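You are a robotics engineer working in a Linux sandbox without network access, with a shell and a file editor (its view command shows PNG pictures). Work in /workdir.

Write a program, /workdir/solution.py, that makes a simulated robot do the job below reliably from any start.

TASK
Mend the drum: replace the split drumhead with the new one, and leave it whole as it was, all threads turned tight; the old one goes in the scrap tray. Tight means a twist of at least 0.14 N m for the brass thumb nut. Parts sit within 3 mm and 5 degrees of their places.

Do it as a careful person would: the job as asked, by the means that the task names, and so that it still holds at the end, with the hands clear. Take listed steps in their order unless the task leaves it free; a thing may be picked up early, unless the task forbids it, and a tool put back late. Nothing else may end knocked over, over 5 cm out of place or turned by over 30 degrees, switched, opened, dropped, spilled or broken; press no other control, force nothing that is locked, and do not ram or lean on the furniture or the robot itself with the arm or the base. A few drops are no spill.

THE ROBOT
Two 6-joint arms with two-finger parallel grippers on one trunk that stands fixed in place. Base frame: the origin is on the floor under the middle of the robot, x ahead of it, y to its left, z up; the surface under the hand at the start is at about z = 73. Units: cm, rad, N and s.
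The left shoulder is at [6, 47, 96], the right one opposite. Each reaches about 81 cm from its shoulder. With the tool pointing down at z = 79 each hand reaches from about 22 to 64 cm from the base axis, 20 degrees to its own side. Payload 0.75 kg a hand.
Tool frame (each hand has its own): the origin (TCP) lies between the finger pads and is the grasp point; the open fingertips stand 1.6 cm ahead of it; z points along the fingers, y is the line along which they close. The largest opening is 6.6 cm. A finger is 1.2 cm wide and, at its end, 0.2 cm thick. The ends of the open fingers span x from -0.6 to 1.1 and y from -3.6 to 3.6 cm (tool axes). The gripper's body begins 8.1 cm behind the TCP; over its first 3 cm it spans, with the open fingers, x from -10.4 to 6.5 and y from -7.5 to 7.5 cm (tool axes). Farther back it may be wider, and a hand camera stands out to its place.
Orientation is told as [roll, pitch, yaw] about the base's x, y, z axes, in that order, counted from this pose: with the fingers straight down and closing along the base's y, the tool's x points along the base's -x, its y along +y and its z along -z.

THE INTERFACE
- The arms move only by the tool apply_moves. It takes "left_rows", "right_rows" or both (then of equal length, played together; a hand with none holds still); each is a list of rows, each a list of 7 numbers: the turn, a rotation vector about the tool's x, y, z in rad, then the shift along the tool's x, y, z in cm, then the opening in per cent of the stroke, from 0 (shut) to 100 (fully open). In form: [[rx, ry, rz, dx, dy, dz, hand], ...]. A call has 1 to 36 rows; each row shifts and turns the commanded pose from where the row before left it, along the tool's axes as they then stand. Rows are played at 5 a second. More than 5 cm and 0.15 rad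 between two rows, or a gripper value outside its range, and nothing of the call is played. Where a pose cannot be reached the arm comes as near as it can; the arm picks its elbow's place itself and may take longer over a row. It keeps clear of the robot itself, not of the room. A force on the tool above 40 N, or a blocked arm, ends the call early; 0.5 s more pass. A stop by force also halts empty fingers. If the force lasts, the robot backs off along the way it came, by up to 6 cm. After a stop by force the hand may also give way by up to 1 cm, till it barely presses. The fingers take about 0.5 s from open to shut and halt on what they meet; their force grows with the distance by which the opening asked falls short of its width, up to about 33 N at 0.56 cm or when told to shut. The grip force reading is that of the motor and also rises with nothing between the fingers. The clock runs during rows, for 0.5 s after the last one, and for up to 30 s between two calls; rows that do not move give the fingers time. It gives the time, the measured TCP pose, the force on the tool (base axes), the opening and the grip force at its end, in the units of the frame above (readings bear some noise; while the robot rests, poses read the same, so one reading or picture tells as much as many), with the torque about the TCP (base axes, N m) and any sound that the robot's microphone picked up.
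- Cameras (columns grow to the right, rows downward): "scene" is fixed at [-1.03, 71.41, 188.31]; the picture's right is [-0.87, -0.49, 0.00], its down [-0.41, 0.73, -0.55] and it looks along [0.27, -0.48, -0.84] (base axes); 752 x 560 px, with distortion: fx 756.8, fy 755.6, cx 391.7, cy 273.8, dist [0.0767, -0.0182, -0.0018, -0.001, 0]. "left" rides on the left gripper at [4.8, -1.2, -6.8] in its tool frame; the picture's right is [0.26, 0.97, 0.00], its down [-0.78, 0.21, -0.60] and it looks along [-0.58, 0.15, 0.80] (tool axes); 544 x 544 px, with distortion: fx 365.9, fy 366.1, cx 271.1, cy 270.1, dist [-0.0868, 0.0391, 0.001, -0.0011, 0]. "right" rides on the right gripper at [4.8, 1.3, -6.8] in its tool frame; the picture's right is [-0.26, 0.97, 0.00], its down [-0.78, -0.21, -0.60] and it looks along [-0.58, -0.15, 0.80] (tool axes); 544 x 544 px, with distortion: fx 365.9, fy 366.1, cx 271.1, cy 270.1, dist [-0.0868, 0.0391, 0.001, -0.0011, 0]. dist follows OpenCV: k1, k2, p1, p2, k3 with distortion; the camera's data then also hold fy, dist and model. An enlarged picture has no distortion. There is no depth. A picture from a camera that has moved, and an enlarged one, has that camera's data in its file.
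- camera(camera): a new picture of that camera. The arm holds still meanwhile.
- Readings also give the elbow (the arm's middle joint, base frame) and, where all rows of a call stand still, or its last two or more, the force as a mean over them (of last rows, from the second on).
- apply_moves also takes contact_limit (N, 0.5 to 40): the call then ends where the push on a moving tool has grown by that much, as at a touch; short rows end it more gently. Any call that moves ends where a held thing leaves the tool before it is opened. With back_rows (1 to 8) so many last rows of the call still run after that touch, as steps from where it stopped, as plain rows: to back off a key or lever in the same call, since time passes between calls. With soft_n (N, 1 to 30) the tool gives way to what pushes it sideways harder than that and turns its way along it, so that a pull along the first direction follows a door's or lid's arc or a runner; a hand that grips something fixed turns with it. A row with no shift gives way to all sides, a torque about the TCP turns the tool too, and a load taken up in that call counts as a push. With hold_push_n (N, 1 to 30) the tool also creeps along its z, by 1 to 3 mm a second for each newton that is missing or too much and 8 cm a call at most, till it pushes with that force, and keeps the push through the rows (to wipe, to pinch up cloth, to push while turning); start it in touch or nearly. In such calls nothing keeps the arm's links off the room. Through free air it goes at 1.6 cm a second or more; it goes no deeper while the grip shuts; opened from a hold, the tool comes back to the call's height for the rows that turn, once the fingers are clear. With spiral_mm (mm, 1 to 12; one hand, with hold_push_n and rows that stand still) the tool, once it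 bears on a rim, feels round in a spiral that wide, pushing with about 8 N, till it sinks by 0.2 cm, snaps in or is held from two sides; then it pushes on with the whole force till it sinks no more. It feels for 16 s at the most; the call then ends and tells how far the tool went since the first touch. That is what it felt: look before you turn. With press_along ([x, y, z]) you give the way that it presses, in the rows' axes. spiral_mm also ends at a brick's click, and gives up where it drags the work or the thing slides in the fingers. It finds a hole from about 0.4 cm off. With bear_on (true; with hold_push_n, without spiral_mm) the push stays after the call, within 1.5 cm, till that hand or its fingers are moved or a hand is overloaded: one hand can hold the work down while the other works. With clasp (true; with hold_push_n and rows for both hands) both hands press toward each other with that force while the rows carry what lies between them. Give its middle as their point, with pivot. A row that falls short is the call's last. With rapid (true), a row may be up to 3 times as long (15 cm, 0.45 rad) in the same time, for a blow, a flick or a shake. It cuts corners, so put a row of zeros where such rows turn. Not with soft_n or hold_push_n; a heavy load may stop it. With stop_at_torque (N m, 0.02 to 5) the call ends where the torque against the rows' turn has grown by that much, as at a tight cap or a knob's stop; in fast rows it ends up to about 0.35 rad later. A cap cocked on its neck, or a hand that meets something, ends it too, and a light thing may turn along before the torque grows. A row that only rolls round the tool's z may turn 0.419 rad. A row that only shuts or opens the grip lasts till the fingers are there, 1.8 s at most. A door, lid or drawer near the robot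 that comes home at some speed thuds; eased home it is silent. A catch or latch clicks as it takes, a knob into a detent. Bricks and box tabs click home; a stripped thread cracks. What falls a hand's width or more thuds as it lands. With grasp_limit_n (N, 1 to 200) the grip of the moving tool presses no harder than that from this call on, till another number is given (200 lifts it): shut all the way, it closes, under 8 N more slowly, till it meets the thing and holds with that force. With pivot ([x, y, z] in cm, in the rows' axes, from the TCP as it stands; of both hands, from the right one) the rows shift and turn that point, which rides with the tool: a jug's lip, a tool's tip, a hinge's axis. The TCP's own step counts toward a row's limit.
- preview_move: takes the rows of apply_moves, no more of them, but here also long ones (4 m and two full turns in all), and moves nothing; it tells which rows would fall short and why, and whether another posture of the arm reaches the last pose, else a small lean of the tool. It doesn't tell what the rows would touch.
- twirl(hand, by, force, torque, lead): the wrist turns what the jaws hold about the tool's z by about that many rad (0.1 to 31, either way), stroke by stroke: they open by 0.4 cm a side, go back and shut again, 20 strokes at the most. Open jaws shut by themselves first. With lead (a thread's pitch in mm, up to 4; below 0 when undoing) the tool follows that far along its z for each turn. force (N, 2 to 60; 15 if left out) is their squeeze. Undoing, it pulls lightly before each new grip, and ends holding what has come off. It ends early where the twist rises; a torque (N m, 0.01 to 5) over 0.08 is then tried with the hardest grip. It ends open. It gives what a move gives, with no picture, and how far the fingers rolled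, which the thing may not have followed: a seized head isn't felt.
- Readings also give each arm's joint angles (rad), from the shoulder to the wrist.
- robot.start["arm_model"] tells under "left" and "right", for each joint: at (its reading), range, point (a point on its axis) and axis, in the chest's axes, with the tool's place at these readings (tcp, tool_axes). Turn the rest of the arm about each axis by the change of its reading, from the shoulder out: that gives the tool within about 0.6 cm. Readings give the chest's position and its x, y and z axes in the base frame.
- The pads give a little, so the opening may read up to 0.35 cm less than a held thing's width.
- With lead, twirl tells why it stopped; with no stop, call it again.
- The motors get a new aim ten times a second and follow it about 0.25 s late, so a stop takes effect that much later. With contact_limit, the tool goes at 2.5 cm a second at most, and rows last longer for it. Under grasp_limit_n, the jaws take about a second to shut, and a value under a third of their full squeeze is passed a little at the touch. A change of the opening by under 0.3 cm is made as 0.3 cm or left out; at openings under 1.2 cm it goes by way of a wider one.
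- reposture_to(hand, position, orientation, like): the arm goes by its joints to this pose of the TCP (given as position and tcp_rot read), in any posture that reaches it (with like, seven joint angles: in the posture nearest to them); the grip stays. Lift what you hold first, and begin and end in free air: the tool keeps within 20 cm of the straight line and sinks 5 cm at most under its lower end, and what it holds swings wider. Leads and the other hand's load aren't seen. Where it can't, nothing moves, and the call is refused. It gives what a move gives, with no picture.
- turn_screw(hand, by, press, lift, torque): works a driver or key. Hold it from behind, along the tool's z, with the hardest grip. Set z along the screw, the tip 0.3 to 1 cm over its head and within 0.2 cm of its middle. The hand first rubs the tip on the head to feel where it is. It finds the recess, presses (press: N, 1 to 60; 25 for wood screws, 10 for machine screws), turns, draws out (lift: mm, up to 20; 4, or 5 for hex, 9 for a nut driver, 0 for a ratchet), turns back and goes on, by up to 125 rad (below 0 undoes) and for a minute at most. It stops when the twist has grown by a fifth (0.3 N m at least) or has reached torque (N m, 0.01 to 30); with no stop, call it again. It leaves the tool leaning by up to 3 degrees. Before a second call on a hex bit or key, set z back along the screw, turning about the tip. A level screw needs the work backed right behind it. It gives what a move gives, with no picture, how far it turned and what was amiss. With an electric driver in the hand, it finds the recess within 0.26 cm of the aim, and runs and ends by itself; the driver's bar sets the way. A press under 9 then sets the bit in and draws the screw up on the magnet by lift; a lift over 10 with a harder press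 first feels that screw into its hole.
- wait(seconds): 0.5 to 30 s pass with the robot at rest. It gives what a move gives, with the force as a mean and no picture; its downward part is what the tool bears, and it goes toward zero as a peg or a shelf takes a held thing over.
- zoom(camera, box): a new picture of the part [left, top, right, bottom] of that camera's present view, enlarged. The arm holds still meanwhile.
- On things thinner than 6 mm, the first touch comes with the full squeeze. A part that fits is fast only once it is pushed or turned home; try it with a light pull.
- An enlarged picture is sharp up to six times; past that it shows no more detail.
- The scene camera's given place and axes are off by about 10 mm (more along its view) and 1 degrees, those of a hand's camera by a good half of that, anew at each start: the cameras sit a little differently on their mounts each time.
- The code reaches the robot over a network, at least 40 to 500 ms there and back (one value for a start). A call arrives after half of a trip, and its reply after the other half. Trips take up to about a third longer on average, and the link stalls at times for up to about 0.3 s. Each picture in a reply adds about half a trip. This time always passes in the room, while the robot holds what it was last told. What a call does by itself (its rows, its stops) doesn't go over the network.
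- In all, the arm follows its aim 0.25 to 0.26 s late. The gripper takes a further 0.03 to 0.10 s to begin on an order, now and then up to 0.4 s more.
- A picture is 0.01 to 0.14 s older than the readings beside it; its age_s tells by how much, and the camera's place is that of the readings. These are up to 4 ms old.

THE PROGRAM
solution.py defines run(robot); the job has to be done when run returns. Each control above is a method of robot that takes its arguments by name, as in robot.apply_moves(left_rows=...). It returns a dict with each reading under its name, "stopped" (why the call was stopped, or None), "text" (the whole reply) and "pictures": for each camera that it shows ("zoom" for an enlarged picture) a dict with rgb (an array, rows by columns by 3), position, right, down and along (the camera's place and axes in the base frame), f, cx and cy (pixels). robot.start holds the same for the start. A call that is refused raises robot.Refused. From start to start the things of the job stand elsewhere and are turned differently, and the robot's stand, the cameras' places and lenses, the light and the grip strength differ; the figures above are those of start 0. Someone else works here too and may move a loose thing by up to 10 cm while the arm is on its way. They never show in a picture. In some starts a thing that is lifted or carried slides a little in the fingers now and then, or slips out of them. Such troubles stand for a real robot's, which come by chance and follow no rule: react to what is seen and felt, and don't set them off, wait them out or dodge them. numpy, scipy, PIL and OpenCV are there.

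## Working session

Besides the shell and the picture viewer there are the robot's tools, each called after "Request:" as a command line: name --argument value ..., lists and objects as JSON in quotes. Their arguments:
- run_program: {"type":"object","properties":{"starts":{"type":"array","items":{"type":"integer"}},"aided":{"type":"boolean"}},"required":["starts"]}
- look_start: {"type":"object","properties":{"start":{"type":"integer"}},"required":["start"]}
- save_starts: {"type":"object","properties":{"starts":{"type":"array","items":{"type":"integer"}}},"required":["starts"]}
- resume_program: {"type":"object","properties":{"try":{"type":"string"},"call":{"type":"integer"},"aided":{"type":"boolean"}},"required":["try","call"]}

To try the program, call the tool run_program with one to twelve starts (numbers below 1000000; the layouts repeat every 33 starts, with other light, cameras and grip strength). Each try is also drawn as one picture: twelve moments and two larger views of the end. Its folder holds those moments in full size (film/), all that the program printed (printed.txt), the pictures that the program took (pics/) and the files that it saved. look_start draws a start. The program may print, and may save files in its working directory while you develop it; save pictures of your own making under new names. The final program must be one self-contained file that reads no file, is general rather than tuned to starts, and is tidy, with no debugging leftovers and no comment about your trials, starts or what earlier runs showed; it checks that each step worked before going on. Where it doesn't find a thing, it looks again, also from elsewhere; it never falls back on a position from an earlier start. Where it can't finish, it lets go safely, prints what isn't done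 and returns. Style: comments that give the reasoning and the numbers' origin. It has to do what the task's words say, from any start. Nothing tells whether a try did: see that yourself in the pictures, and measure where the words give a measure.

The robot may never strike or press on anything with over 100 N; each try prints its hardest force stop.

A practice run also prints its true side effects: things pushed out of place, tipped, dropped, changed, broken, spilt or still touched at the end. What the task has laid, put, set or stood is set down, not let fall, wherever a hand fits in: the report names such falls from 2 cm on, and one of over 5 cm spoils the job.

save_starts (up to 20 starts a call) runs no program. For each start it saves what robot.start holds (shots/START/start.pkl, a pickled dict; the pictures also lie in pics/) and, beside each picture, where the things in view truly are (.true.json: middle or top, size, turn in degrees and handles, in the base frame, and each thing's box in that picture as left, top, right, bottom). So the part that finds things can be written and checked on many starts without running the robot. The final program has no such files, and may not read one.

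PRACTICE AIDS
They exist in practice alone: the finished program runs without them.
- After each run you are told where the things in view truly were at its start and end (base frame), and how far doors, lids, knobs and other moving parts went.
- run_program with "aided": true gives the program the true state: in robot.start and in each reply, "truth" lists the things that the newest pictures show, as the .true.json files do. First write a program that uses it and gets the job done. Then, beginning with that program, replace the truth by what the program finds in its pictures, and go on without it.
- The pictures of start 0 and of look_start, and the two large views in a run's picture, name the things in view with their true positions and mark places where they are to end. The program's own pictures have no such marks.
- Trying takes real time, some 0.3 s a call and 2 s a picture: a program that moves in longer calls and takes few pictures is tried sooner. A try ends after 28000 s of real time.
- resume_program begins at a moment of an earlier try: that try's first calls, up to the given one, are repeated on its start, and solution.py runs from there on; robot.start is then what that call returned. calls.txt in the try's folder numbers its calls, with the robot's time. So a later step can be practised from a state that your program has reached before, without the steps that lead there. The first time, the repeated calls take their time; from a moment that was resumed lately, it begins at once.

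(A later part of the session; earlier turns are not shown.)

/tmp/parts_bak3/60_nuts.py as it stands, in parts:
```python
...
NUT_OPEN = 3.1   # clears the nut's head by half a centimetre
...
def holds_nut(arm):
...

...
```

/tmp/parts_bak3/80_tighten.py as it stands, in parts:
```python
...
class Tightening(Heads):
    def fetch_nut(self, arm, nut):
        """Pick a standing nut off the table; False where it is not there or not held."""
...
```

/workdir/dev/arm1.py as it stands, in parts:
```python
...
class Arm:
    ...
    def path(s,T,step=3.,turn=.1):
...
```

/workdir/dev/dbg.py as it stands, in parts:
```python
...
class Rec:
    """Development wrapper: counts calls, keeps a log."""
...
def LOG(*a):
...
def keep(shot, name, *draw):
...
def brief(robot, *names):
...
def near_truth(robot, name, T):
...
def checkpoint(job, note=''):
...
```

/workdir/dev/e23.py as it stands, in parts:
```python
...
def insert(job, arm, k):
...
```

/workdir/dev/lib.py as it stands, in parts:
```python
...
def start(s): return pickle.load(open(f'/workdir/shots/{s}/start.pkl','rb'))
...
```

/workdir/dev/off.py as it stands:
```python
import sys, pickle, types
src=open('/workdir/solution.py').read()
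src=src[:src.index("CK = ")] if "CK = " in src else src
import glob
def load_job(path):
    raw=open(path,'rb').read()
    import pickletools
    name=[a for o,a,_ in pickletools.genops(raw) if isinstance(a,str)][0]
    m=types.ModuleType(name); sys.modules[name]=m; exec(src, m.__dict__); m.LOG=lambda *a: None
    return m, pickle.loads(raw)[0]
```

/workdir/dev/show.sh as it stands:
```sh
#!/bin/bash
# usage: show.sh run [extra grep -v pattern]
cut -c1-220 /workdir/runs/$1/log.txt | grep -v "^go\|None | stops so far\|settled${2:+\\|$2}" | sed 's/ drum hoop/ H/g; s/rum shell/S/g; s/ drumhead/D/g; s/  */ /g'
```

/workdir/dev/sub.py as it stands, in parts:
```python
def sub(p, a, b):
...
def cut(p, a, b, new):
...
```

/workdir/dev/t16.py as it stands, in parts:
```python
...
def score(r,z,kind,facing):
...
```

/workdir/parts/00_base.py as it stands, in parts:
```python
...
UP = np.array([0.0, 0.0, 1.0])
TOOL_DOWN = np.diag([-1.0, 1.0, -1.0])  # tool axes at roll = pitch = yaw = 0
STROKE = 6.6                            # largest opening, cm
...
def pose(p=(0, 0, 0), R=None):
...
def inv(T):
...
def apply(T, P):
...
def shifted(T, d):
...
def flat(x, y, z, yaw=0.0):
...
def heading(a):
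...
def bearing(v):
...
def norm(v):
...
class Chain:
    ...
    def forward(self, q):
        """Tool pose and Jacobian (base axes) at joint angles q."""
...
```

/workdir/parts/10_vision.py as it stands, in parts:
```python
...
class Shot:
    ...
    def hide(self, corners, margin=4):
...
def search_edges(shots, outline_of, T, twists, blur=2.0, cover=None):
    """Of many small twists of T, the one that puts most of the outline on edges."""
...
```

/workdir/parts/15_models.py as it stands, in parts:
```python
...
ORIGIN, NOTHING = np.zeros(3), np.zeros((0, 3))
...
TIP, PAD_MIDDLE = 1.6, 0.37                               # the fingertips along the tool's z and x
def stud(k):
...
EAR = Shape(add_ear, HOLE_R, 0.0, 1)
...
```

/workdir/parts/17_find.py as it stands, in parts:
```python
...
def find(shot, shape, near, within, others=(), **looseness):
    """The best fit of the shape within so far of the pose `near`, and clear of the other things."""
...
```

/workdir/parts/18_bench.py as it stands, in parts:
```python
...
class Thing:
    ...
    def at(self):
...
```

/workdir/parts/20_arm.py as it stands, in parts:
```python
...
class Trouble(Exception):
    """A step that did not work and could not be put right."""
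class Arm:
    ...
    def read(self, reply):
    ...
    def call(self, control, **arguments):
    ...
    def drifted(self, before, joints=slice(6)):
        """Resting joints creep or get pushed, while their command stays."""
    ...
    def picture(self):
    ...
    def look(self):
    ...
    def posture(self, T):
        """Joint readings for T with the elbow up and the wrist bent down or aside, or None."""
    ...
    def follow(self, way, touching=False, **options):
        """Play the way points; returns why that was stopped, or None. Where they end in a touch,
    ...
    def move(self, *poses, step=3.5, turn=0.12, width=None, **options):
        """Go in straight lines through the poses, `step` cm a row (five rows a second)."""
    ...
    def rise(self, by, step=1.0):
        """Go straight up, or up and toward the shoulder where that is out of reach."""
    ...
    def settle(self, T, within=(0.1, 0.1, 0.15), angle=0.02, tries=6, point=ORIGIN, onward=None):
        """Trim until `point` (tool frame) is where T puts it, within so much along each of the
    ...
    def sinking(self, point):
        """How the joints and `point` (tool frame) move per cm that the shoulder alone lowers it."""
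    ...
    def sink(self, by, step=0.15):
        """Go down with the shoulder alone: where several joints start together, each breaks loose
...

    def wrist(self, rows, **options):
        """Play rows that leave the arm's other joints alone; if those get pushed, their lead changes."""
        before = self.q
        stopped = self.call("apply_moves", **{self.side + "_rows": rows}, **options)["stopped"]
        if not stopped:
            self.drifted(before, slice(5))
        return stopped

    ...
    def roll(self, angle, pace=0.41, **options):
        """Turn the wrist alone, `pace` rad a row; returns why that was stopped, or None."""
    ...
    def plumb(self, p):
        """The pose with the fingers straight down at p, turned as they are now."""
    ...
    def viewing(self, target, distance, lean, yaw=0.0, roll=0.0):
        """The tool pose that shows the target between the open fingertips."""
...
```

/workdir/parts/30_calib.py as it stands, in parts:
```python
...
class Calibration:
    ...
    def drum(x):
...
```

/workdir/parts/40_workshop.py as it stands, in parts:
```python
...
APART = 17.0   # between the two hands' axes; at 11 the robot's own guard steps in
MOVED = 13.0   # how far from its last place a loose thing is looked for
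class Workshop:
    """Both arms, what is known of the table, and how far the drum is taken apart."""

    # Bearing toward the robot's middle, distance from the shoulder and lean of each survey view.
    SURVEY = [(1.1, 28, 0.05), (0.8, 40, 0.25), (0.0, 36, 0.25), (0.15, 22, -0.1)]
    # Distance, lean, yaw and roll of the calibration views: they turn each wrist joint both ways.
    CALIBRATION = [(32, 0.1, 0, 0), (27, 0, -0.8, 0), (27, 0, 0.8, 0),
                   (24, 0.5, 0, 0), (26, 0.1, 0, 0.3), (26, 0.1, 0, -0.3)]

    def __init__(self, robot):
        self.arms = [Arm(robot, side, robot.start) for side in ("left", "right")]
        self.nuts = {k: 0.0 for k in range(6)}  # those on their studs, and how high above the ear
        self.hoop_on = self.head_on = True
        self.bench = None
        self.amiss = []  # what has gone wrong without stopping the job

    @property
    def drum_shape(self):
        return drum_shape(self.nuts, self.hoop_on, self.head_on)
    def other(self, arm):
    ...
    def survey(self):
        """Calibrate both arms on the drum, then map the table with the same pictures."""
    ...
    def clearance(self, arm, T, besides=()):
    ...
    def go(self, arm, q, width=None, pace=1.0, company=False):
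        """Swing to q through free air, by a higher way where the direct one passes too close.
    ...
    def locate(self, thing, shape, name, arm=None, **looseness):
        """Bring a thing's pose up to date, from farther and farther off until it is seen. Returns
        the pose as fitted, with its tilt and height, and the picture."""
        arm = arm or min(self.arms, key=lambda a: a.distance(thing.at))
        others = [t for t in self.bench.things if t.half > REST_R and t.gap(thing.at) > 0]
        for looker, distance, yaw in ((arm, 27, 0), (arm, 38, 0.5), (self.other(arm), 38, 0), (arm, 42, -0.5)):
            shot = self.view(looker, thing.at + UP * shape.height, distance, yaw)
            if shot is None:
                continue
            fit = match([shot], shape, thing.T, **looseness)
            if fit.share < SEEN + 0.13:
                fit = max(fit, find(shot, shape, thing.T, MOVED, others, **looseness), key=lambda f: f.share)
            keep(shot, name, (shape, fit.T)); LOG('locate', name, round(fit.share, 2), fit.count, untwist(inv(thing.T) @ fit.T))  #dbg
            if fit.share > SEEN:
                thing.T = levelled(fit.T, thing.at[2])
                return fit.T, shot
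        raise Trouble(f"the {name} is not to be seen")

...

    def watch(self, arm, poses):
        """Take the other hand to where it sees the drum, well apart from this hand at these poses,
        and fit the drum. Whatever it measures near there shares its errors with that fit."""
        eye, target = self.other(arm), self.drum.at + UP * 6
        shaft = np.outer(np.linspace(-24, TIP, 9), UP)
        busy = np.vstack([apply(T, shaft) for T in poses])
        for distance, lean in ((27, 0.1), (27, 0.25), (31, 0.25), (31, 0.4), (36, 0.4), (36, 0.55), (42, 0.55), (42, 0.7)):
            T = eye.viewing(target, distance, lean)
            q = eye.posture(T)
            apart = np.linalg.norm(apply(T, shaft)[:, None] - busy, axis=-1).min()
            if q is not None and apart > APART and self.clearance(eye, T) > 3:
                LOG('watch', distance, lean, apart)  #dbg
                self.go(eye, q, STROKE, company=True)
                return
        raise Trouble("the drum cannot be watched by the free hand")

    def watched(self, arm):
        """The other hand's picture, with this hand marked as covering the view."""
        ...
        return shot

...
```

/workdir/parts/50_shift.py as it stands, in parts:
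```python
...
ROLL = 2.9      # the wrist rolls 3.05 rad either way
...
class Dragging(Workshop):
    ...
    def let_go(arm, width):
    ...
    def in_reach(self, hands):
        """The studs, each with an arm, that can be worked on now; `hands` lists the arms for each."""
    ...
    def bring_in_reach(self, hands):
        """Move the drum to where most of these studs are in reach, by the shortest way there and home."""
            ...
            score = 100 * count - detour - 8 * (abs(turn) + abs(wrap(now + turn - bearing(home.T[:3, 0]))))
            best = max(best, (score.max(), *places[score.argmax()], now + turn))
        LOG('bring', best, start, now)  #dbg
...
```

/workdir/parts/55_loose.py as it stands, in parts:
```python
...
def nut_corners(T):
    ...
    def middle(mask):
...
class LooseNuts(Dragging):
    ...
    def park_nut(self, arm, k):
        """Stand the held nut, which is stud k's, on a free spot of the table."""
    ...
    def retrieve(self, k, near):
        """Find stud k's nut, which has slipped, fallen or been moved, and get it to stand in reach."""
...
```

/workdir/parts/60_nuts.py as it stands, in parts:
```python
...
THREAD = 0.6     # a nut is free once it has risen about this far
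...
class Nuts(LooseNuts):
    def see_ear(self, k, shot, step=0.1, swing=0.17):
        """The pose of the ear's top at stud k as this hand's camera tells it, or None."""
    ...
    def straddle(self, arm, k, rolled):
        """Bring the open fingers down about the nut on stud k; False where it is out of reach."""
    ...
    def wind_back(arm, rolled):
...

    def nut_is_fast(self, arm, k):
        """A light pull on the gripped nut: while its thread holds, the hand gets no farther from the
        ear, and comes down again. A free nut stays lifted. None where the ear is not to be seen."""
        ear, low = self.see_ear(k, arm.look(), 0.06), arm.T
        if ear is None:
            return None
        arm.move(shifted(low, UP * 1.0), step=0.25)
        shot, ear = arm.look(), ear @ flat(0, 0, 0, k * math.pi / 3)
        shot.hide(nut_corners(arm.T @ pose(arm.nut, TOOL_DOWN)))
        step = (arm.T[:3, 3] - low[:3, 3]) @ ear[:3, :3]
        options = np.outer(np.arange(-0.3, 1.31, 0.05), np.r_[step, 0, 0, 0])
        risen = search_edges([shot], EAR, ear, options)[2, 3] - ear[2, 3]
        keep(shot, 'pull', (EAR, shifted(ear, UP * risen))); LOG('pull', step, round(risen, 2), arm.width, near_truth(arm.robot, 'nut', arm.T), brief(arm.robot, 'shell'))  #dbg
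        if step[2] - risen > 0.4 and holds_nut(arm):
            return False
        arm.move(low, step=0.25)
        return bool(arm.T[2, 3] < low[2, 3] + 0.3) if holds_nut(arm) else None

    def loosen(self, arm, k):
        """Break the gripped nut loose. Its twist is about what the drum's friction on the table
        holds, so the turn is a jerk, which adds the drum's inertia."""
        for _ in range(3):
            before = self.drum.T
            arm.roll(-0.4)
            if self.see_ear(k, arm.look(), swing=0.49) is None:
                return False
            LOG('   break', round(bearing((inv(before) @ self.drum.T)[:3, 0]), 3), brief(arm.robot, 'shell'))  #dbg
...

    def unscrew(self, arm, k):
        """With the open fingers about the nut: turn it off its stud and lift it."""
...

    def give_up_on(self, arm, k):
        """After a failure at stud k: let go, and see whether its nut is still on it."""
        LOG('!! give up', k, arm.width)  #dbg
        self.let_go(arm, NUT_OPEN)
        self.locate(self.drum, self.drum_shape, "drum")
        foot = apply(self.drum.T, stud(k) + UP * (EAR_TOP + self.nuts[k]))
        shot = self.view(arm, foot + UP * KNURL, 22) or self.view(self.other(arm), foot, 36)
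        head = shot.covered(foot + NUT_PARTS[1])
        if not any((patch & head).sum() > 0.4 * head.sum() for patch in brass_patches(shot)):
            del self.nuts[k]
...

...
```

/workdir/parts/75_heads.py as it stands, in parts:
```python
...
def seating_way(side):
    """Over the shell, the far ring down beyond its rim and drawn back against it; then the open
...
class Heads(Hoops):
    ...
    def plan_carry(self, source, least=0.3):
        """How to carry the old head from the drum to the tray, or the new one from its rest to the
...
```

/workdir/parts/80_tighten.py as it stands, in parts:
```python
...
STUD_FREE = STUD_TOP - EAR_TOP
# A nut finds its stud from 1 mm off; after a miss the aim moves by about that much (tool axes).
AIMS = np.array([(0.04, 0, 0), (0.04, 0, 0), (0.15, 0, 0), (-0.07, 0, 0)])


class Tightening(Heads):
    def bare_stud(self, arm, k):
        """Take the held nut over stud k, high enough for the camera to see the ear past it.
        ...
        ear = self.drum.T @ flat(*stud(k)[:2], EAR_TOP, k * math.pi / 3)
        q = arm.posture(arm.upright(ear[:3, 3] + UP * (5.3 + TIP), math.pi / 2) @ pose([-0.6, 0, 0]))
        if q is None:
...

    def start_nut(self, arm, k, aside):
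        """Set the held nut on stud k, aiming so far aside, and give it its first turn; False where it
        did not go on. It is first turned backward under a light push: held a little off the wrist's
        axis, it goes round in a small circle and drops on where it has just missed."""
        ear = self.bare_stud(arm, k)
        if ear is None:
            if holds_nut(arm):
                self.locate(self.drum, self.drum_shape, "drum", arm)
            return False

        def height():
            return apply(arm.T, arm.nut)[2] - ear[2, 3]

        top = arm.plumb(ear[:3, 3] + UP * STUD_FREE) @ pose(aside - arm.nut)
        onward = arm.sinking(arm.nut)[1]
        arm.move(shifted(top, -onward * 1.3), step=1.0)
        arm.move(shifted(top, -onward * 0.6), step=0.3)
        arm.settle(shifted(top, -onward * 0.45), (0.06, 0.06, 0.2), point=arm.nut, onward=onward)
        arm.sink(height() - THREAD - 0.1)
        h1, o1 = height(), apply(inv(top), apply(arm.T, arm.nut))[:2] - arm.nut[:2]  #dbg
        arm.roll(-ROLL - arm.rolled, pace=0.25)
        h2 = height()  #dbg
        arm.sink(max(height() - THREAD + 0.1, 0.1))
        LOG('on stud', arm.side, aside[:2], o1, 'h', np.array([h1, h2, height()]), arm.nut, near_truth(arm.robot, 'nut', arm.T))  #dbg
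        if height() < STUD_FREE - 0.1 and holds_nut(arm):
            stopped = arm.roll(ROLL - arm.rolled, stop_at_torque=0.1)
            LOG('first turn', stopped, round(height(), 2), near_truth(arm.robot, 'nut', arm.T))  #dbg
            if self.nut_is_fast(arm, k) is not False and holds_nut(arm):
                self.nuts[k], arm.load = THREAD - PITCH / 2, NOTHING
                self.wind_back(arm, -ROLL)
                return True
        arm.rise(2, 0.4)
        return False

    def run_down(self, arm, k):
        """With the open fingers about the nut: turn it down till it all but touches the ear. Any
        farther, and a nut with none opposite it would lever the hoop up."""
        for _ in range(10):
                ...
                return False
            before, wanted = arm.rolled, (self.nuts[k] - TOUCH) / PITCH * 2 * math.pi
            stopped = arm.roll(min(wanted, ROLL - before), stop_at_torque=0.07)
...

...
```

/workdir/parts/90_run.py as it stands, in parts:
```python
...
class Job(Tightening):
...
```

```bash
cd /workdir && grep "STEP lay" runs/055_start15/log.txt; dev/show.sh 055_start15 "held\|spot\|set down\|close" | awk '/######## seat the new/{p=1} p' | cut -c1-170; grep -h "^watch" runs/055*/log.txt | cut -c1-22 | sort | uniq -c; cat > /tmp/a.py <<'E'
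import sys; sys.path.insert(0,'/workdir/dev')
from off import *
import glob
m, job = load_job(sorted(glob.glob('/workdir/runs/055_start15/ck*.pkl'))[-1])
import numpy as np, math
print(job.drum.at)
arm,side,A,B=job.plan_carry(job.new_head); print(arm.side)
eye=job.other(arm); target=job.drum.at+m.UP*6
poses=[B@T for T in m.seating_way(side)]
shaft=np.outer(np.linspace(-24,1.6,9),m.UP); busy=np.vstack([m.apply(T,shaft) for T in poses])
for d,l in ((27, 0.1), (27, 0.25), (31, 0.25), (31, 0.4), (36, 0.4), (36, 0.55), (42, 0.55), (42, 0.7),(42,0.4),(48,0.3),(48,0.5),(55,0.4),(55,.6)):
    T=eye.viewing(target,d,l)
    print(d,l,T[:3,3].round(0),eye.posture(T),round(np.linalg.norm(m.apply(T,shaft)[:,None]-busy,axis=-1).min(),1),round(job.clearance(eye,T),1))
E
python3 /tmp/a.py
```

```text
== checkpoint 611 t 1026.2 STEP lay the split head in the scrap tray
######## seat the new head 1026.2
[116] locate new head 0.93 175 [ 0.21 0.179 -0.185 -0.005 -0.001 0. ]
[117] locate drum 0.83 183 [-0.109 -0.084 -0.292 -0.005 -0.001 0.009]
new head right 1 1.0400038609288071 -0.9412447923903422
edge 2.38 [-0.056 0.158 -0.082 -0.001 -0.008 -0.004] D [42.6, -49.0, 77.5] y-79.0 t0 ; D [37.8, 15.8, 74.1] y100.0 t0 ; S [45.9, -27.5, 76.2] y-66.0 t0
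raised 1.26 [-0.146 0.041 0.142 -0.002 0.006 0.012] D [43.1, -48.2, 79.5] y-78.0 t16 ; D [37.8, 15.8, 74.1] y100.0 t0 ; S [45.9, -27.5, 76.2] y-66.0 t0
lifted 1.26 D [42.8, -48.3, 82.9] y-78.0 t16 ; D [37.8, 15.8, 74.1] y100.0 t0 ; S [45.9, -27.5, 76.2] y-66.0 t0 ; oden rest [42.5, -49.0, 75.5] y-80.0 t0
      1 watch 27 0.25 17.77552
      1 watch 27 0.25 17.99417
      1 watch 31 0.25 17.91293
      1 watch 31 0.25 18.38759
      1 watch 31 0.25 18.82530
      1 watch 31 0.25 18.86823
      1 watch 31 0.25 19.12564
      1 watch 31 0.25 19.39909
      1 watch 31 0.25 20.39465
      1 watch 31 0.25 20.43024
      1 watch 31 0.25 20.46979
      1 watch 31 0.4 17.530057
[ 45.432 -27.569  73.   ]
right
27 0.1 [ 39. -21.  95.] None 4.7 13.7
27 0.25 [ 38. -19.  93.] None 2.5 12.3
31 0.25 [ 36. -17.  96.] None 4.1 13.7
31 0.4 [ 35. -15.  94.] None 1.4 12.6
36 0.4 [ 33. -12.  97.] None 2.2 12.1
36 0.55 [ 31. -10.  94.] [1.143 0.611 1.15  0.016 0.817 0.092] 1.2 9.1
42 0.55 [28. -6. 97.] [ 1.171  0.405  1.392 -0.007  0.783  0.134] 1.7 12.1
42 0.7 [27. -4. 93.] [ 1.184  0.327  1.732 -0.133  0.377  0.269] 1.2 8.0
42 0.4 [ 30.  -8. 101.] [1.16  0.621 0.853 0.033 1.253 0.087] 3.2 15.9
48 0.3 [ 28.  -7. 107.] None 7.3 22.4
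48 0.5 [ 26.  -3. 102.] [ 1.201  0.27   1.425 -0.009  0.936  0.154] 2.1 16.7
55 0.4 [ 23.  -1. 109.] [1.229 0.237 1.196 0.005 1.299 0.156] 6.9 24.1
55 0.6 [ 21.   4. 102.] [ 1.272 -0.034  1.864 -0.105  0.713  0.292] 7.2 16.9
```

```bash
cd /workdir && cp -r parts /tmp/parts_bak4 && python3 - <<'E'
exec(open('/workdir/dev/sub.py').read())
# ---- arm: stirring search
sub('20_arm.py', '''    def wrist(self, rows, **options):''', '''    def stir(self, angle, radius, rounds):
        """Roll the wrist by that angle while waist and wrist alone lead the tool round a widening
        spiral and back to its middle. Shoulder and elbow rest, so their push stays as it is."""
        level = np.linalg.inv(self.chain.forward(self.q + self.offset)[1][:2, [0, 4]])
        way = []
        for t in np.linspace(0, 1, 36)[1:]:
            waist, wrist = level @ heading(2 * math.pi * rounds * t)[:2] * radius * min(t / 0.85, (1 - t) / 0.15)
            way.append(self.q + [waist, 0, 0, 0, wrist, -self.sign * angle * t])
        before = self.q
        self.follow(way)
        self.drifted(before, slice(1, 3))

    def wrist(self, rows, **options):''')
# ---- workshop
sub('40_workshop.py', '''        for looker, distance, yaw in ((arm, 27, 0), (arm, 38, 0.5), (self.other(arm), 38, 0), (arm, 42, -0.5)):''',
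'''        for looker, distance, yaw in ((arm, 27, 0), (arm, 38, 0.5), (self.other(arm), 38, 0), (arm, 42, -0.5)):
            within = MOVED if distance < 30 else 2 * MOVED''')
sub('40_workshop.py', 'find(shot, shape, thing.T, MOVED, others, **looseness)', 'find(shot, shape, thing.T, within, others, **looseness)')
cut('40_workshop.py', '    def watch(self, arm, poses):', '    def watched(self, arm):', '''    def lookout(self, arm, poses):
        """The other arm's posture for seeing the drum, well apart from this hand at these poses, or None."""
        eye, target = self.other(arm), self.drum.at + UP * 6
        shaft = np.outer(np.linspace(-24, TIP, 9), UP)
        busy = np.vstack([apply(T, shaft) for T in poses])
        for distance, lean in self.LOOKOUTS:
            T = eye.viewing(target, distance, lean)
            apart = np.linalg.norm(apply(T, shaft)[:, None] - busy, axis=-1).min()
            q = eye.posture(T) if apart > APART and self.clearance(eye, T) > 3 else None
            if q is not None:
                return q
        return None

    def watch(self, arm, poses):
        """Take the other hand to its lookout. Whatever it measures near the drum shares its errors
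        with its own fit of the drum."""
        q = self.lookout(arm, poses)
        if q is None:
            raise Trouble("the drum cannot be watched by the free hand")
        self.go(self.other(arm), q, STROKE, company=True)

''')
sub('40_workshop.py', '''(26, 0.1, 0, 0.3), (26, 0.1, 0, -0.3)]
''', '''(26, 0.1, 0, 0.3), (26, 0.1, 0, -0.3)]
    # Distance and lean of the views from which one hand watches the other at work, the best first.
    LOOKOUTS = [(27, 0.1), (27, 0.25), (31, 0.25), (31, 0.4), (36, 0.4), (36, 0.55), (42, 0.55), (48, 0.6)]
''')
# ---- shift
sub('50_shift.py', '''            best = max(best, (score.max()''', '''            score[np.linalg.norm(places - start[:2], axis=1) + 8 * abs(turn) < 2] = -np.inf  # too small to be made
            best = max(best, (score.max()''')
# ---- nuts
cut('60_nuts.py', '    def nut_is_fast(self, arm, k):', '    def loosen(self, arm, k):', '''    def nut_is_fast(self, arm, k):
        """A light pull on the gripped nut: while its thread holds, the ear comes along, and the hand
        goes down again. A free nut stays lifted. None where the ear is not to be seen."""
        ear, low = self.see_ear(k, arm.look(), 0.06), arm.T
        if ear is None:
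            return None
        ear = ear @ flat(0, 0, 0, k * math.pi / 3)
        for lift in (1.2, 2.0):  # the joints' friction may swallow 0.8 of it
            arm.move(shifted(low, UP * lift), step=0.25)
            shot = arm.look()
            shot.hide(nut_corners(arm.T @ pose(arm.nut, TOOL_DOWN)))
            step = (arm.T[:3, 3] - low[:3, 3]) @ ear[:3, :3]
            options = np.outer(np.arange(-0.3, 1.31, 0.04), np.r_[step, 0, 0, 0])
            gap = step[2] + ear[2, 3] - search_edges([shot], EAR, ear, options)[2, 3]
            keep(shot, 'pull', (EAR, shifted(ear, UP * (step[2] - gap)))); LOG('pull', step, 'gap', round(gap, 2), arm.width, near_truth(arm.robot, 'nut', arm.T), brief(arm.robot, 'shell'))  #dbg
            if gap > 0.45 and holds_nut(arm):
                return False
            if step[2] > 0.7 and gap < 0.15:
                break
        arm.move(low, step=0.25)
        if arm.T[2, 3] > low[2, 3] + 0.15:
            arm.sink(arm.T[2, 3] - low[2, 3] + 0.2)
        LOG('back down', arm.T[2, 3] - low[2, 3])  #dbg
        return bool(arm.T[2, 3] < low[2, 3] + 0.3) if holds_nut(arm) else None

''')
sub('60_nuts.py', '''    def give_up_on(self, arm, k):
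        """After a failure at stud k: let go, and see whether its nut is still on it."""
        LOG('!! give up', k, arm.width)  #dbg
        self.let_go(arm, NUT_OPEN)
        self.locate(self.drum, self.drum_shape, "drum")
''', '''    def leave_stud(self, arm, k):
        """Let go at stud k and look at the drum. It may have turned about that stud by more than
        its own symmetry tells; returns by how much."""
        self.let_go(arm, NUT_OPEN)
        before = self.drum.T
        self.locate(self.drum, self.drum_shape, "drum")
        if norm(self.drum.at - before[:3, 3]) > 3:
            self.drum.T = min((self.drum.T @ flat(0, 0, 0, j * math.pi / 3) for j in range(6)),
                              key=lambda T: norm(apply(T, stud(k)) - apply(before, stud(k))))
        return bearing((inv(before) @ self.drum.T)[:3, 0])

    def give_up_on(self, arm, k):
        """After a failure at stud k: let go, and see whether its nut is still on it."""
        LOG('!! give up', k, arm.width)  #dbg
        self.leave_stud(arm, k)
''')
# ---- tighten
sub('80_tighten.py', '''# A nut finds its stud from 1 mm off; after a miss the aim moves by about that much (tool axes).
AIMS = np.array([(0.04, 0, 0), (0.04, 0, 0), (0.15, 0, 0), (-0.07, 0, 0)])
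''', '''# A nut finds its stud from 1 mm off; after a miss the aim moves by about that much (tool axes).
AIMS = np.array([(0, 0, 0), (0, 0, 0), (0.12, 0, 0), (-0.12, 0, 0), (0, 0.15, 0), (0, -0.15, 0)])
''')
sub('80_tighten.py', "UP * (5.3 + TIP), math.pi / 2)", "UP * (5.3 + TIP), -math.pi / 2)")
cut('80_tighten.py', '    def start_nut(self, arm, k, aside):', '    def run_down(self, arm, k):', '''    def start_nut(self, arm, k, aside):
        """Set the held nut on stud k, aiming so far aside; False where it did not go on. Under a light
        push it is turned and led round till it drops on. It is turned forward only: one that has just
        caught its thread takes the drum along when it is turned back."""
        ear = self.bare_stud(arm, k)
        if ear is None:
            if holds_nut(arm):
                self.locate(self.drum, self.drum_shape, "drum", arm)
            return False

        def height():
            return apply(arm.T, arm.nut)[2] - ear[2, 3]

        top = arm.plumb(ear[:3, 3] + UP * STUD_FREE) @ pose(aside - arm.nut)
        onward = arm.sinking(arm.nut)[1]
        arm.move(shifted(top, -onward * 1.3), step=1.0)
        arm.move(shifted(top, -onward * 0.6), step=0.3)
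        arm.settle(shifted(top, -onward * 0.45), (0.06, 0.06, 0.2), point=arm.nut, onward=onward)
        arm.sink(height() - THREAD - 0.1)
        h1, o1 = height(), apply(inv(top), apply(arm.T, arm.nut))[:2] - arm.nut[:2]  #dbg
        if height() > STUD_FREE - 0.2:
            self.seek(arm)
        h2 = height()  #dbg
        if height() > THREAD + 0.1:
            arm.sink(height() - THREAD)
        arm.picture(); LOG('on stud', arm.side, aside[:2], o1, 'h', np.array([h1, h2, height()]), arm.nut, near_truth(arm.robot, 'nut', arm.T), brief(arm.robot, 'shell')[9:])  #dbg
        if height() < STUD_FREE - 0.2 and holds_nut(arm):
            self.nuts[k], arm.load = THREAD, NOTHING
            self.wind_back(arm, -ROLL)
            return True
        arm.rise(2, 0.4)
        return False

    def seek(self, arm):
        arm.stir(ROLL - arm.rolled, 0.45, 3)

''')
sub('80_tighten.py', '''            before, wanted = arm.rolled,''', '''            if self.nuts[k] > THREAD - 0.04:
                arm.sink(0.25)  # so that the thread catches
            before, wanted = arm.rolled,''')
sub('80_tighten.py', '''        self.let_go(arm, NUT_OPEN)
        before = self.drum.T
        self.locate(self.drum, self.drum_shape, "drum")
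        LOG('along', tight, round(bearing((inv(self.drum.T) @ before)[:3, 0]), 2))  #dbg
        return tight or (seated and bearing((inv(self.drum.T) @ before)[:3, 0]) > 0.45)
''', '''        along = -self.leave_stud(arm, k)
        LOG('along', tight, round(along, 2))  #dbg
        return tight or (seated and along > 0.45)
''')
E
cat > dev/e33.py <<'E'
RNG = np.random.default_rng(0); METHOD = [0]
def seek(self, arm):
    m = METHOD[0]
    if m == 0: arm.roll(ROLL - arm.rolled, pace=0.25)
    if m == 1: arm.stir(ROLL - arm.rolled, 0.4, 3)
    if m == 2: arm.stir(ROLL - arm.rolled, 0.7, 3)
    if m == 3:
        q = arm.q
        arm.call('apply_moves', **{arm.side + '_rows': [[0] * 6 + [arm.opening]] * 2}, hold_push_n=3, spiral_mm=4)
        arm.lead = arm.SAG.copy()
    LOG('METHOD', m)
Tightening.seek = seek
def run(robot):
    robot = Rec(robot); job = Job(robot); job.survey()
    rng = np.random.default_rng(int(abs(job.drum.at[1]) * 1000))
    n = rng.integers(4)
    for cycle in range(9):
        job.locate(job.drum, job.drum_shape, 'drum')
        opts = job.in_reach({k: job.arms for k in range(6)})
        if cycle % 5 == 0:
            if not opts: job.bring_in_reach({k: job.arms for k in range(6)}); opts = job.in_reach({k: job.arms for k in range(6)})
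            k, arm = opts[0 if cycle else -1]
        LOG('#### cycle', cycle, k, arm.side, robot.t)
        if k in job.nuts:
            if not job.straddle(arm, k, ROLL): job.bring_in_reach({k: [arm]}); continue
            if not job.unscrew(arm, k): job.give_up_on(arm, k); continue
            if holds_nut(arm): job.park_nut(arm, k)
            else: job.retrieve(k, arm.T[:3, 3])
        checkpoint(job, 'parked')
        if not job.fetch_nut(arm, k): continue
        for attempt in range(8):
            n += 1; METHOD[0] = n % 4
            if not holds_nut(arm): job.nuts[k] = THREAD; job.give_up_on(arm, k); break
            if job.start_nut(arm, k, np.r_[rng.normal(0, 0.07, 2), 0]):
                global TOUCH
                TOUCH = 0.42
                if not job.run_down(arm, k): job.give_up_on(arm, k)
                else: job.let_go(arm, NUT_OPEN)
                break
        else:
            job.park_nut(arm, k)
E
python3 dev/build.py dev/e33.py && python3 dev/lint.py | head -3
```

```text
undefined set()
unused {'RNG', 'restore', 'run'}
unknown attrs set()
```

```bash
cd /workdir && ls parts dev && wc -l parts/* && cat dev/e33.py
```

```text
dev:
arm1.py
build.py
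ck.py
col.py
dbg.py
dims.py
e10.py
e11.py
e12.py
e13.py
e14.py
e15.py
e16.py
e17.py
e18.py
e19.py
e20.py
e21.py
e22.py
e23.py
e24.py
e25.py
e26.py
e27.py
e28.py
e29.py
e30.py
e31.py
e32.py
e33.py
exp1.py
exp2.py
exp3.py
exp4.py
exp5.py
exp6.py
exp7.py
exp8.py
exp9.py
expu.py
fing.py
fit1.pkl
fit1.py
fit2.pkl
kcal.py
kin.py
lib.py
lib0.py
lint.py
m0.png
m1.png
m2.png
mont.py
none.py
off.py
plot.py
show.sh
sub.py
summ.py
t1.py
t10.py
t11.py
t12.py
t13.py
t14.py
t15.py
t16.py
t17.py
t18.py
t19.py
t2.py
t20.py
t21.py
t3.py
t4.py
t5.py
t6.py
t7.py
t8.py
t9.py
tips.py
top.py
v.png
vis1.py

parts:
00_base.py
10_vision.py
15_models.py
17_find.py
18_bench.py
20_arm.py
30_calib.py
40_workshop.py
50_shift.py
55_loose.py
60_nuts.py
70_hoop.py
75_heads.py
80_tighten.py
90_run.py
   132 parts/00_base.py
   232 parts/10_vision.py
   162 parts/15_models.py
   108 parts/17_find.py
    72 parts/18_bench.py
   267 parts/20_arm.py
    66 parts/30_calib.py
   226 parts/40_workshop.py
   116 parts/50_shift.py
   272 parts/55_loose.py
   179 parts/60_nuts.py
   176 parts/70_hoop.py
   340 parts/75_heads.py
   182 parts/80_tighten.py
    66 parts/90_run.py
  2596 total
RNG = np.random.default_rng(0); METHOD = [0]
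def seek(self, arm):
    m = METHOD[0]
    if m == 0: arm.roll(ROLL - arm.rolled, pace=0.25)
    if m == 1: arm.stir(ROLL - arm.rolled, 0.4, 3)
    if m == 2: arm.stir(ROLL - arm.rolled, 0.7, 3)
    if m == 3:
        q = arm.q
        arm.call('apply_moves', **{arm.side + '_rows': [[0] * 6 + [arm.opening]] * 2}, hold_push_n=3, spiral_mm=4)
        arm.lead = arm.SAG.copy()
    LOG('METHOD', m)
Tightening.seek = seek
def run(robot):
    robot = Rec(robot); job = Job(robot); job.survey()
    rng = np.random.default_rng(int(abs(job.drum.at[1]) * 1000))
    n = rng.integers(4)
    for cycle in range(9):
        job.locate(job.drum, job.drum_shape, 'drum')
        opts = job.in_reach({k: job.arms for k in range(6)})
        if cycle % 5 == 0:
            if not opts: job.bring_in_reach({k: job.arms for k in range(6)}); opts = job.in_reach({k: job.arms for k in range(6)})
            k, arm = opts[0 if cycle else -1]
        LOG('#### cycle', cycle, k, arm.side, robot.t)
        if k in job.nuts:
            if not job.straddle(arm, k, ROLL): job.bring_in_reach({k: [arm]}); continue
            if not job.unscrew(arm, k): job.give_up_on(arm, k); continue
            if holds_nut(arm): job.park_nut(arm, k)
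            else: job.retrieve(k, arm.T[:3, 3])
        checkpoint(job, 'parked')
        if not job.fetch_nut(arm, k): continue
        for attempt in range(8):
            n += 1; METHOD[0] = n % 4
            if not holds_nut(arm): job.nuts[k] = THREAD; job.give_up_on(arm, k); break
            if job.start_nut(arm, k, np.r_[rng.normal(0, 0.07, 2), 0]):
                global TOUCH
                TOUCH = 0.42
                if not job.run_down(arm, k): job.give_up_on(arm, k)
                else: job.let_go(arm, NUT_OPEN)
                break
        else:
            job.park_nut(arm, k)
```

```bash
cd /workdir && cat parts/80_tighten.py
```

```text
# ---------------------------------------------------------------- the nuts, back on

TOUCH = 0.05       # a nut is first run down to this far over its ear
TIGHT = 0.14       # N m, from the task
WRIST_DRAG = 0.05  # what the wrist reads while it turns a free nut
STUD_FREE = STUD_TOP - EAR_TOP
# A nut finds its stud from 1 mm off; after a miss the aim moves by about that much (tool axes).
AIMS = np.array([(0, 0, 0), (0, 0, 0), (0.12, 0, 0), (-0.12, 0, 0), (0, 0.15, 0), (0, -0.15, 0)])


class Tightening(Heads):

    def bare_stud(self, arm, k):
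        """Take the held nut over stud k, high enough for the camera to see the ear past it.
        Returns the ear's pose about the stud, or None."""
        ear = self.drum.T @ flat(*stud(k)[:2], EAR_TOP, k * math.pi / 3)
        q = arm.posture(arm.upright(ear[:3, 3] + UP * (5.3 + TIP), -math.pi / 2) @ pose([-0.6, 0, 0]))
        if q is None:
            return None
        self.go(arm, q)
        shot = arm.picture()
        if not self.held_nut(arm, shot):
            return None
        fit = match([arm.masked(shot)], EAR, ear, tilt=0.002, rise=0.15, step=0.12)
        keep(shot, 'ear', (EAR, fit.T)); LOG('ear', round(fit.share, 2), fit.count, untwist(inv(ear) @ fit.T))  #dbg
        if fit.share < 0.65 or fit.count < 30:
            return None
        found = search_edges([shot], STUD_END, fit.T, lattice((0.2, 0.02), (0.2, 0.02)), blur=0.7)
        end = fit_edges([shot], STUD_END, found, [0.1, 0.1, 0.01, 0.002, 0.002, 1e-4], (2, 2))
        keep(shot, 'stud', (STUD_END, end.T)); LOG('stud', round(end.share, 2), end.count, untwist(inv(fit.T) @ end.T)[:3])  #dbg
        self.drum.T = shifted(self.drum.T, (fit.T - ear)[:3, 3] * [1, 1, 0])
        return (end if end.share > 0.6 else fit).T

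    def start_nut(self, arm, k, aside):
        """Set the held nut on stud k, aiming so far aside; False where it did not go on. Under a light
        push it is turned and led round till it drops on. It is turned forward only: one that has just
        caught its thread takes the drum along when it is turned back."""
        ear = self.bare_stud(arm, k)
        if ear is None:
            if holds_nut(arm):
                self.locate(self.drum, self.drum_shape, "drum", arm)
            return False

        def height():
            return apply(arm.T, arm.nut)[2] - ear[2, 3]

        top = arm.plumb(ear[:3, 3] + UP * STUD_FREE) @ pose(aside - arm.nut)
        onward = arm.sinking(arm.nut)[1]
        arm.move(shifted(top, -onward * 1.3), step=1.0)
        arm.move(shifted(top, -onward * 0.6), step=0.3)
        arm.settle(shifted(top, -onward * 0.45), (0.06, 0.06, 0.2), point=arm.nut, onward=onward)
        arm.sink(height() - THREAD - 0.1)
        h1, o1 = height(), apply(inv(top), apply(arm.T, arm.nut))[:2] - arm.nut[:2]  #dbg
        if height() > STUD_FREE - 0.2:
            self.seek(arm)
        h2 = height()  #dbg
        if height() > THREAD + 0.1:
            arm.sink(height() - THREAD)
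        arm.picture(); LOG('on stud', arm.side, aside[:2], o1, 'h', np.array([h1, h2, height()]), arm.nut, near_truth(arm.robot, 'nut', arm.T), brief(arm.robot, 'shell')[9:])  #dbg
        if height() < STUD_FREE - 0.2 and holds_nut(arm):
            self.nuts[k], arm.load = THREAD, NOTHING
            self.wind_back(arm, -ROLL)
            return True
        arm.rise(2, 0.4)
        return False

    def seek(self, arm):
        arm.stir(ROLL - arm.rolled, 0.45, 3)

    def run_down(self, arm, k):
        """With the open fingers about the nut: turn it down till it all but touches the ear. Any
        farther, and a nut with none opposite it would lever the hoop up."""
        for _ in range(10):
            ear = self.gauge_nut(arm, k)
            if ear is not None and self.nuts[k] < TOUCH + 0.02:
                return True
            if ear is None or not self.pinch_nut(arm, k, ear, RUN_FORCE):
                return False
            if self.nuts[k] > THREAD - 0.04:
                arm.sink(0.25)  # so that the thread catches
            before, wanted = arm.rolled, (self.nuts[k] - TOUCH) / PITCH * 2 * math.pi
            stopped = arm.roll(min(wanted, ROLL - before), stop_at_torque=0.07)
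            LOG('run', round(self.nuts[k], 3), bool(stopped), round(arm.rolled - before, 2), arm.reply[arm.side + '_moment'][2], arm.width, near_truth(arm.robot, 'nut', arm.T), brief(arm.robot, 'shell', 'hoop'))  #dbg
            self.nuts[k] -= PITCH * (arm.rolled - before) / (2 * math.pi)
            if not holds_nut(arm):
                return False
            if self.nuts[k] < TOUCH + (PITCH if stopped else 0.02):
                return True
            self.wind_back(arm, -ROLL)
        return False

    def put_nut_on(self, arm, k):
        """Fetch stud k's nut and run it down; False where that has to be tried again."""
        if k in self.nuts:
            if not self.straddle(arm, k, -ROLL):
                return False
        elif not self.fetch_nut(arm, k):
            return False
        elif not any(holds_nut(arm) and self.start_nut(arm, k, aside) for aside in AIMS):
            if holds_nut(arm):
                self.park_nut(arm, k)  # for a fresh grip
            else:
                self.nuts[k] = THREAD
                self.give_up_on(arm, k)
            return False
        if not self.run_down(arm, k):
            self.give_up_on(arm, k)
            return False
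        self.let_go(arm, NUT_OPEN)
        return True

    def put_nuts_on(self):
        for _ in range(24):
            self.locate(self.drum, self.drum_shape, "drum")
            hands = {k: self.arms for k in self.nuts if self.nuts[k] > TOUCH + PITCH}
            hands.update({k: [a for a in self.arms if a.distance(nut.at) < REACH] for k, nut in self.parked.items()})
            if not hands:
                return
            if not self.in_reach(hands):
                self.bring_in_reach(hands)
                continue
            k, arm = self.in_reach(hands)[-1]  # the drum creeps, and the farthest may get out of reach
            LOG('#### nut on', k, arm.side, arm.robot.t)  #dbg
            self.put_nut_on(arm, k)
            checkpoint(self, f'nut {k} on')  #dbg
        raise Trouble("a nut does not go on")

    @staticmethod
    def turn_home(arm):
        """Turn a seated nut on in short jerks, till the wrist has held the twist asked for three
        times. A stop on torque is no use here: the wrist overshoots, comes back and undoes the nut."""
        felt = 0
        for _ in range(7):
            if arm.roll(0.18) or not holds_nut(arm):
                return False
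            felt += arm.reply[arm.side + "_moment"][2] > TIGHT + WRIST_DRAG
            LOG('  jerk', round(arm.rolled, 3), arm.reply[arm.side + "_moment"][2], arm.width, rel_yaw(arm))  #dbg
            if felt == 3:
                return True
        return False

    def tighten(self, arm, k):
        """Turn a nut to its seat with the light grip, then home with the hard one. It is also tight
        where the whole drum turns along on the table, which takes about 0.2 N m."""
        if not self.straddle(arm, k, -ROLL):
            return False
        seated = tight = False
        for _ in range(5):
            ear = self.gauge_nut(arm, k)
            if ear is None or not self.pinch_nut(arm, k, ear, HARD if seated else RUN_FORCE):
                break
            if self.nuts[k] < -0.25:
                raise Trouble("a nut finds nothing to bear on")
            if seated:
                tight = self.turn_home(arm)
                break
            before = arm.rolled
            seated = bool(arm.roll(ROLL - before, pace=0.3, stop_at_torque=0.07))
            LOG('seat', seated, round(self.nuts[k], 3), round(arm.rolled - before, 2), arm.width, rel_yaw(arm))  #dbg
            self.nuts[k] -= PITCH * (arm.rolled - before) / (2 * math.pi)
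            self.wind_back(arm, -ROLL)
        along = -self.leave_stud(arm, k)
        LOG('along', tight, round(along, 2))  #dbg
        return tight or (seated and along > 0.45)

    def tighten_nuts(self):
        self.locate(self.drum, self.drum_shape, "drum")
        slack = set(range(6))
        for _ in range(18):
            hands = {k: self.arms for k in slack}
            if not self.in_reach(hands):
                self.bring_in_reach(hands)
                continue
            k, arm = self.in_reach(hands)[-1]
            LOG('#### tighten', k, arm.side, arm.robot.t)  #dbg
            if self.tighten(arm, k):
                slack.remove(k)
            if not slack:
                return
        raise Trouble("a nut does not get tight")
```

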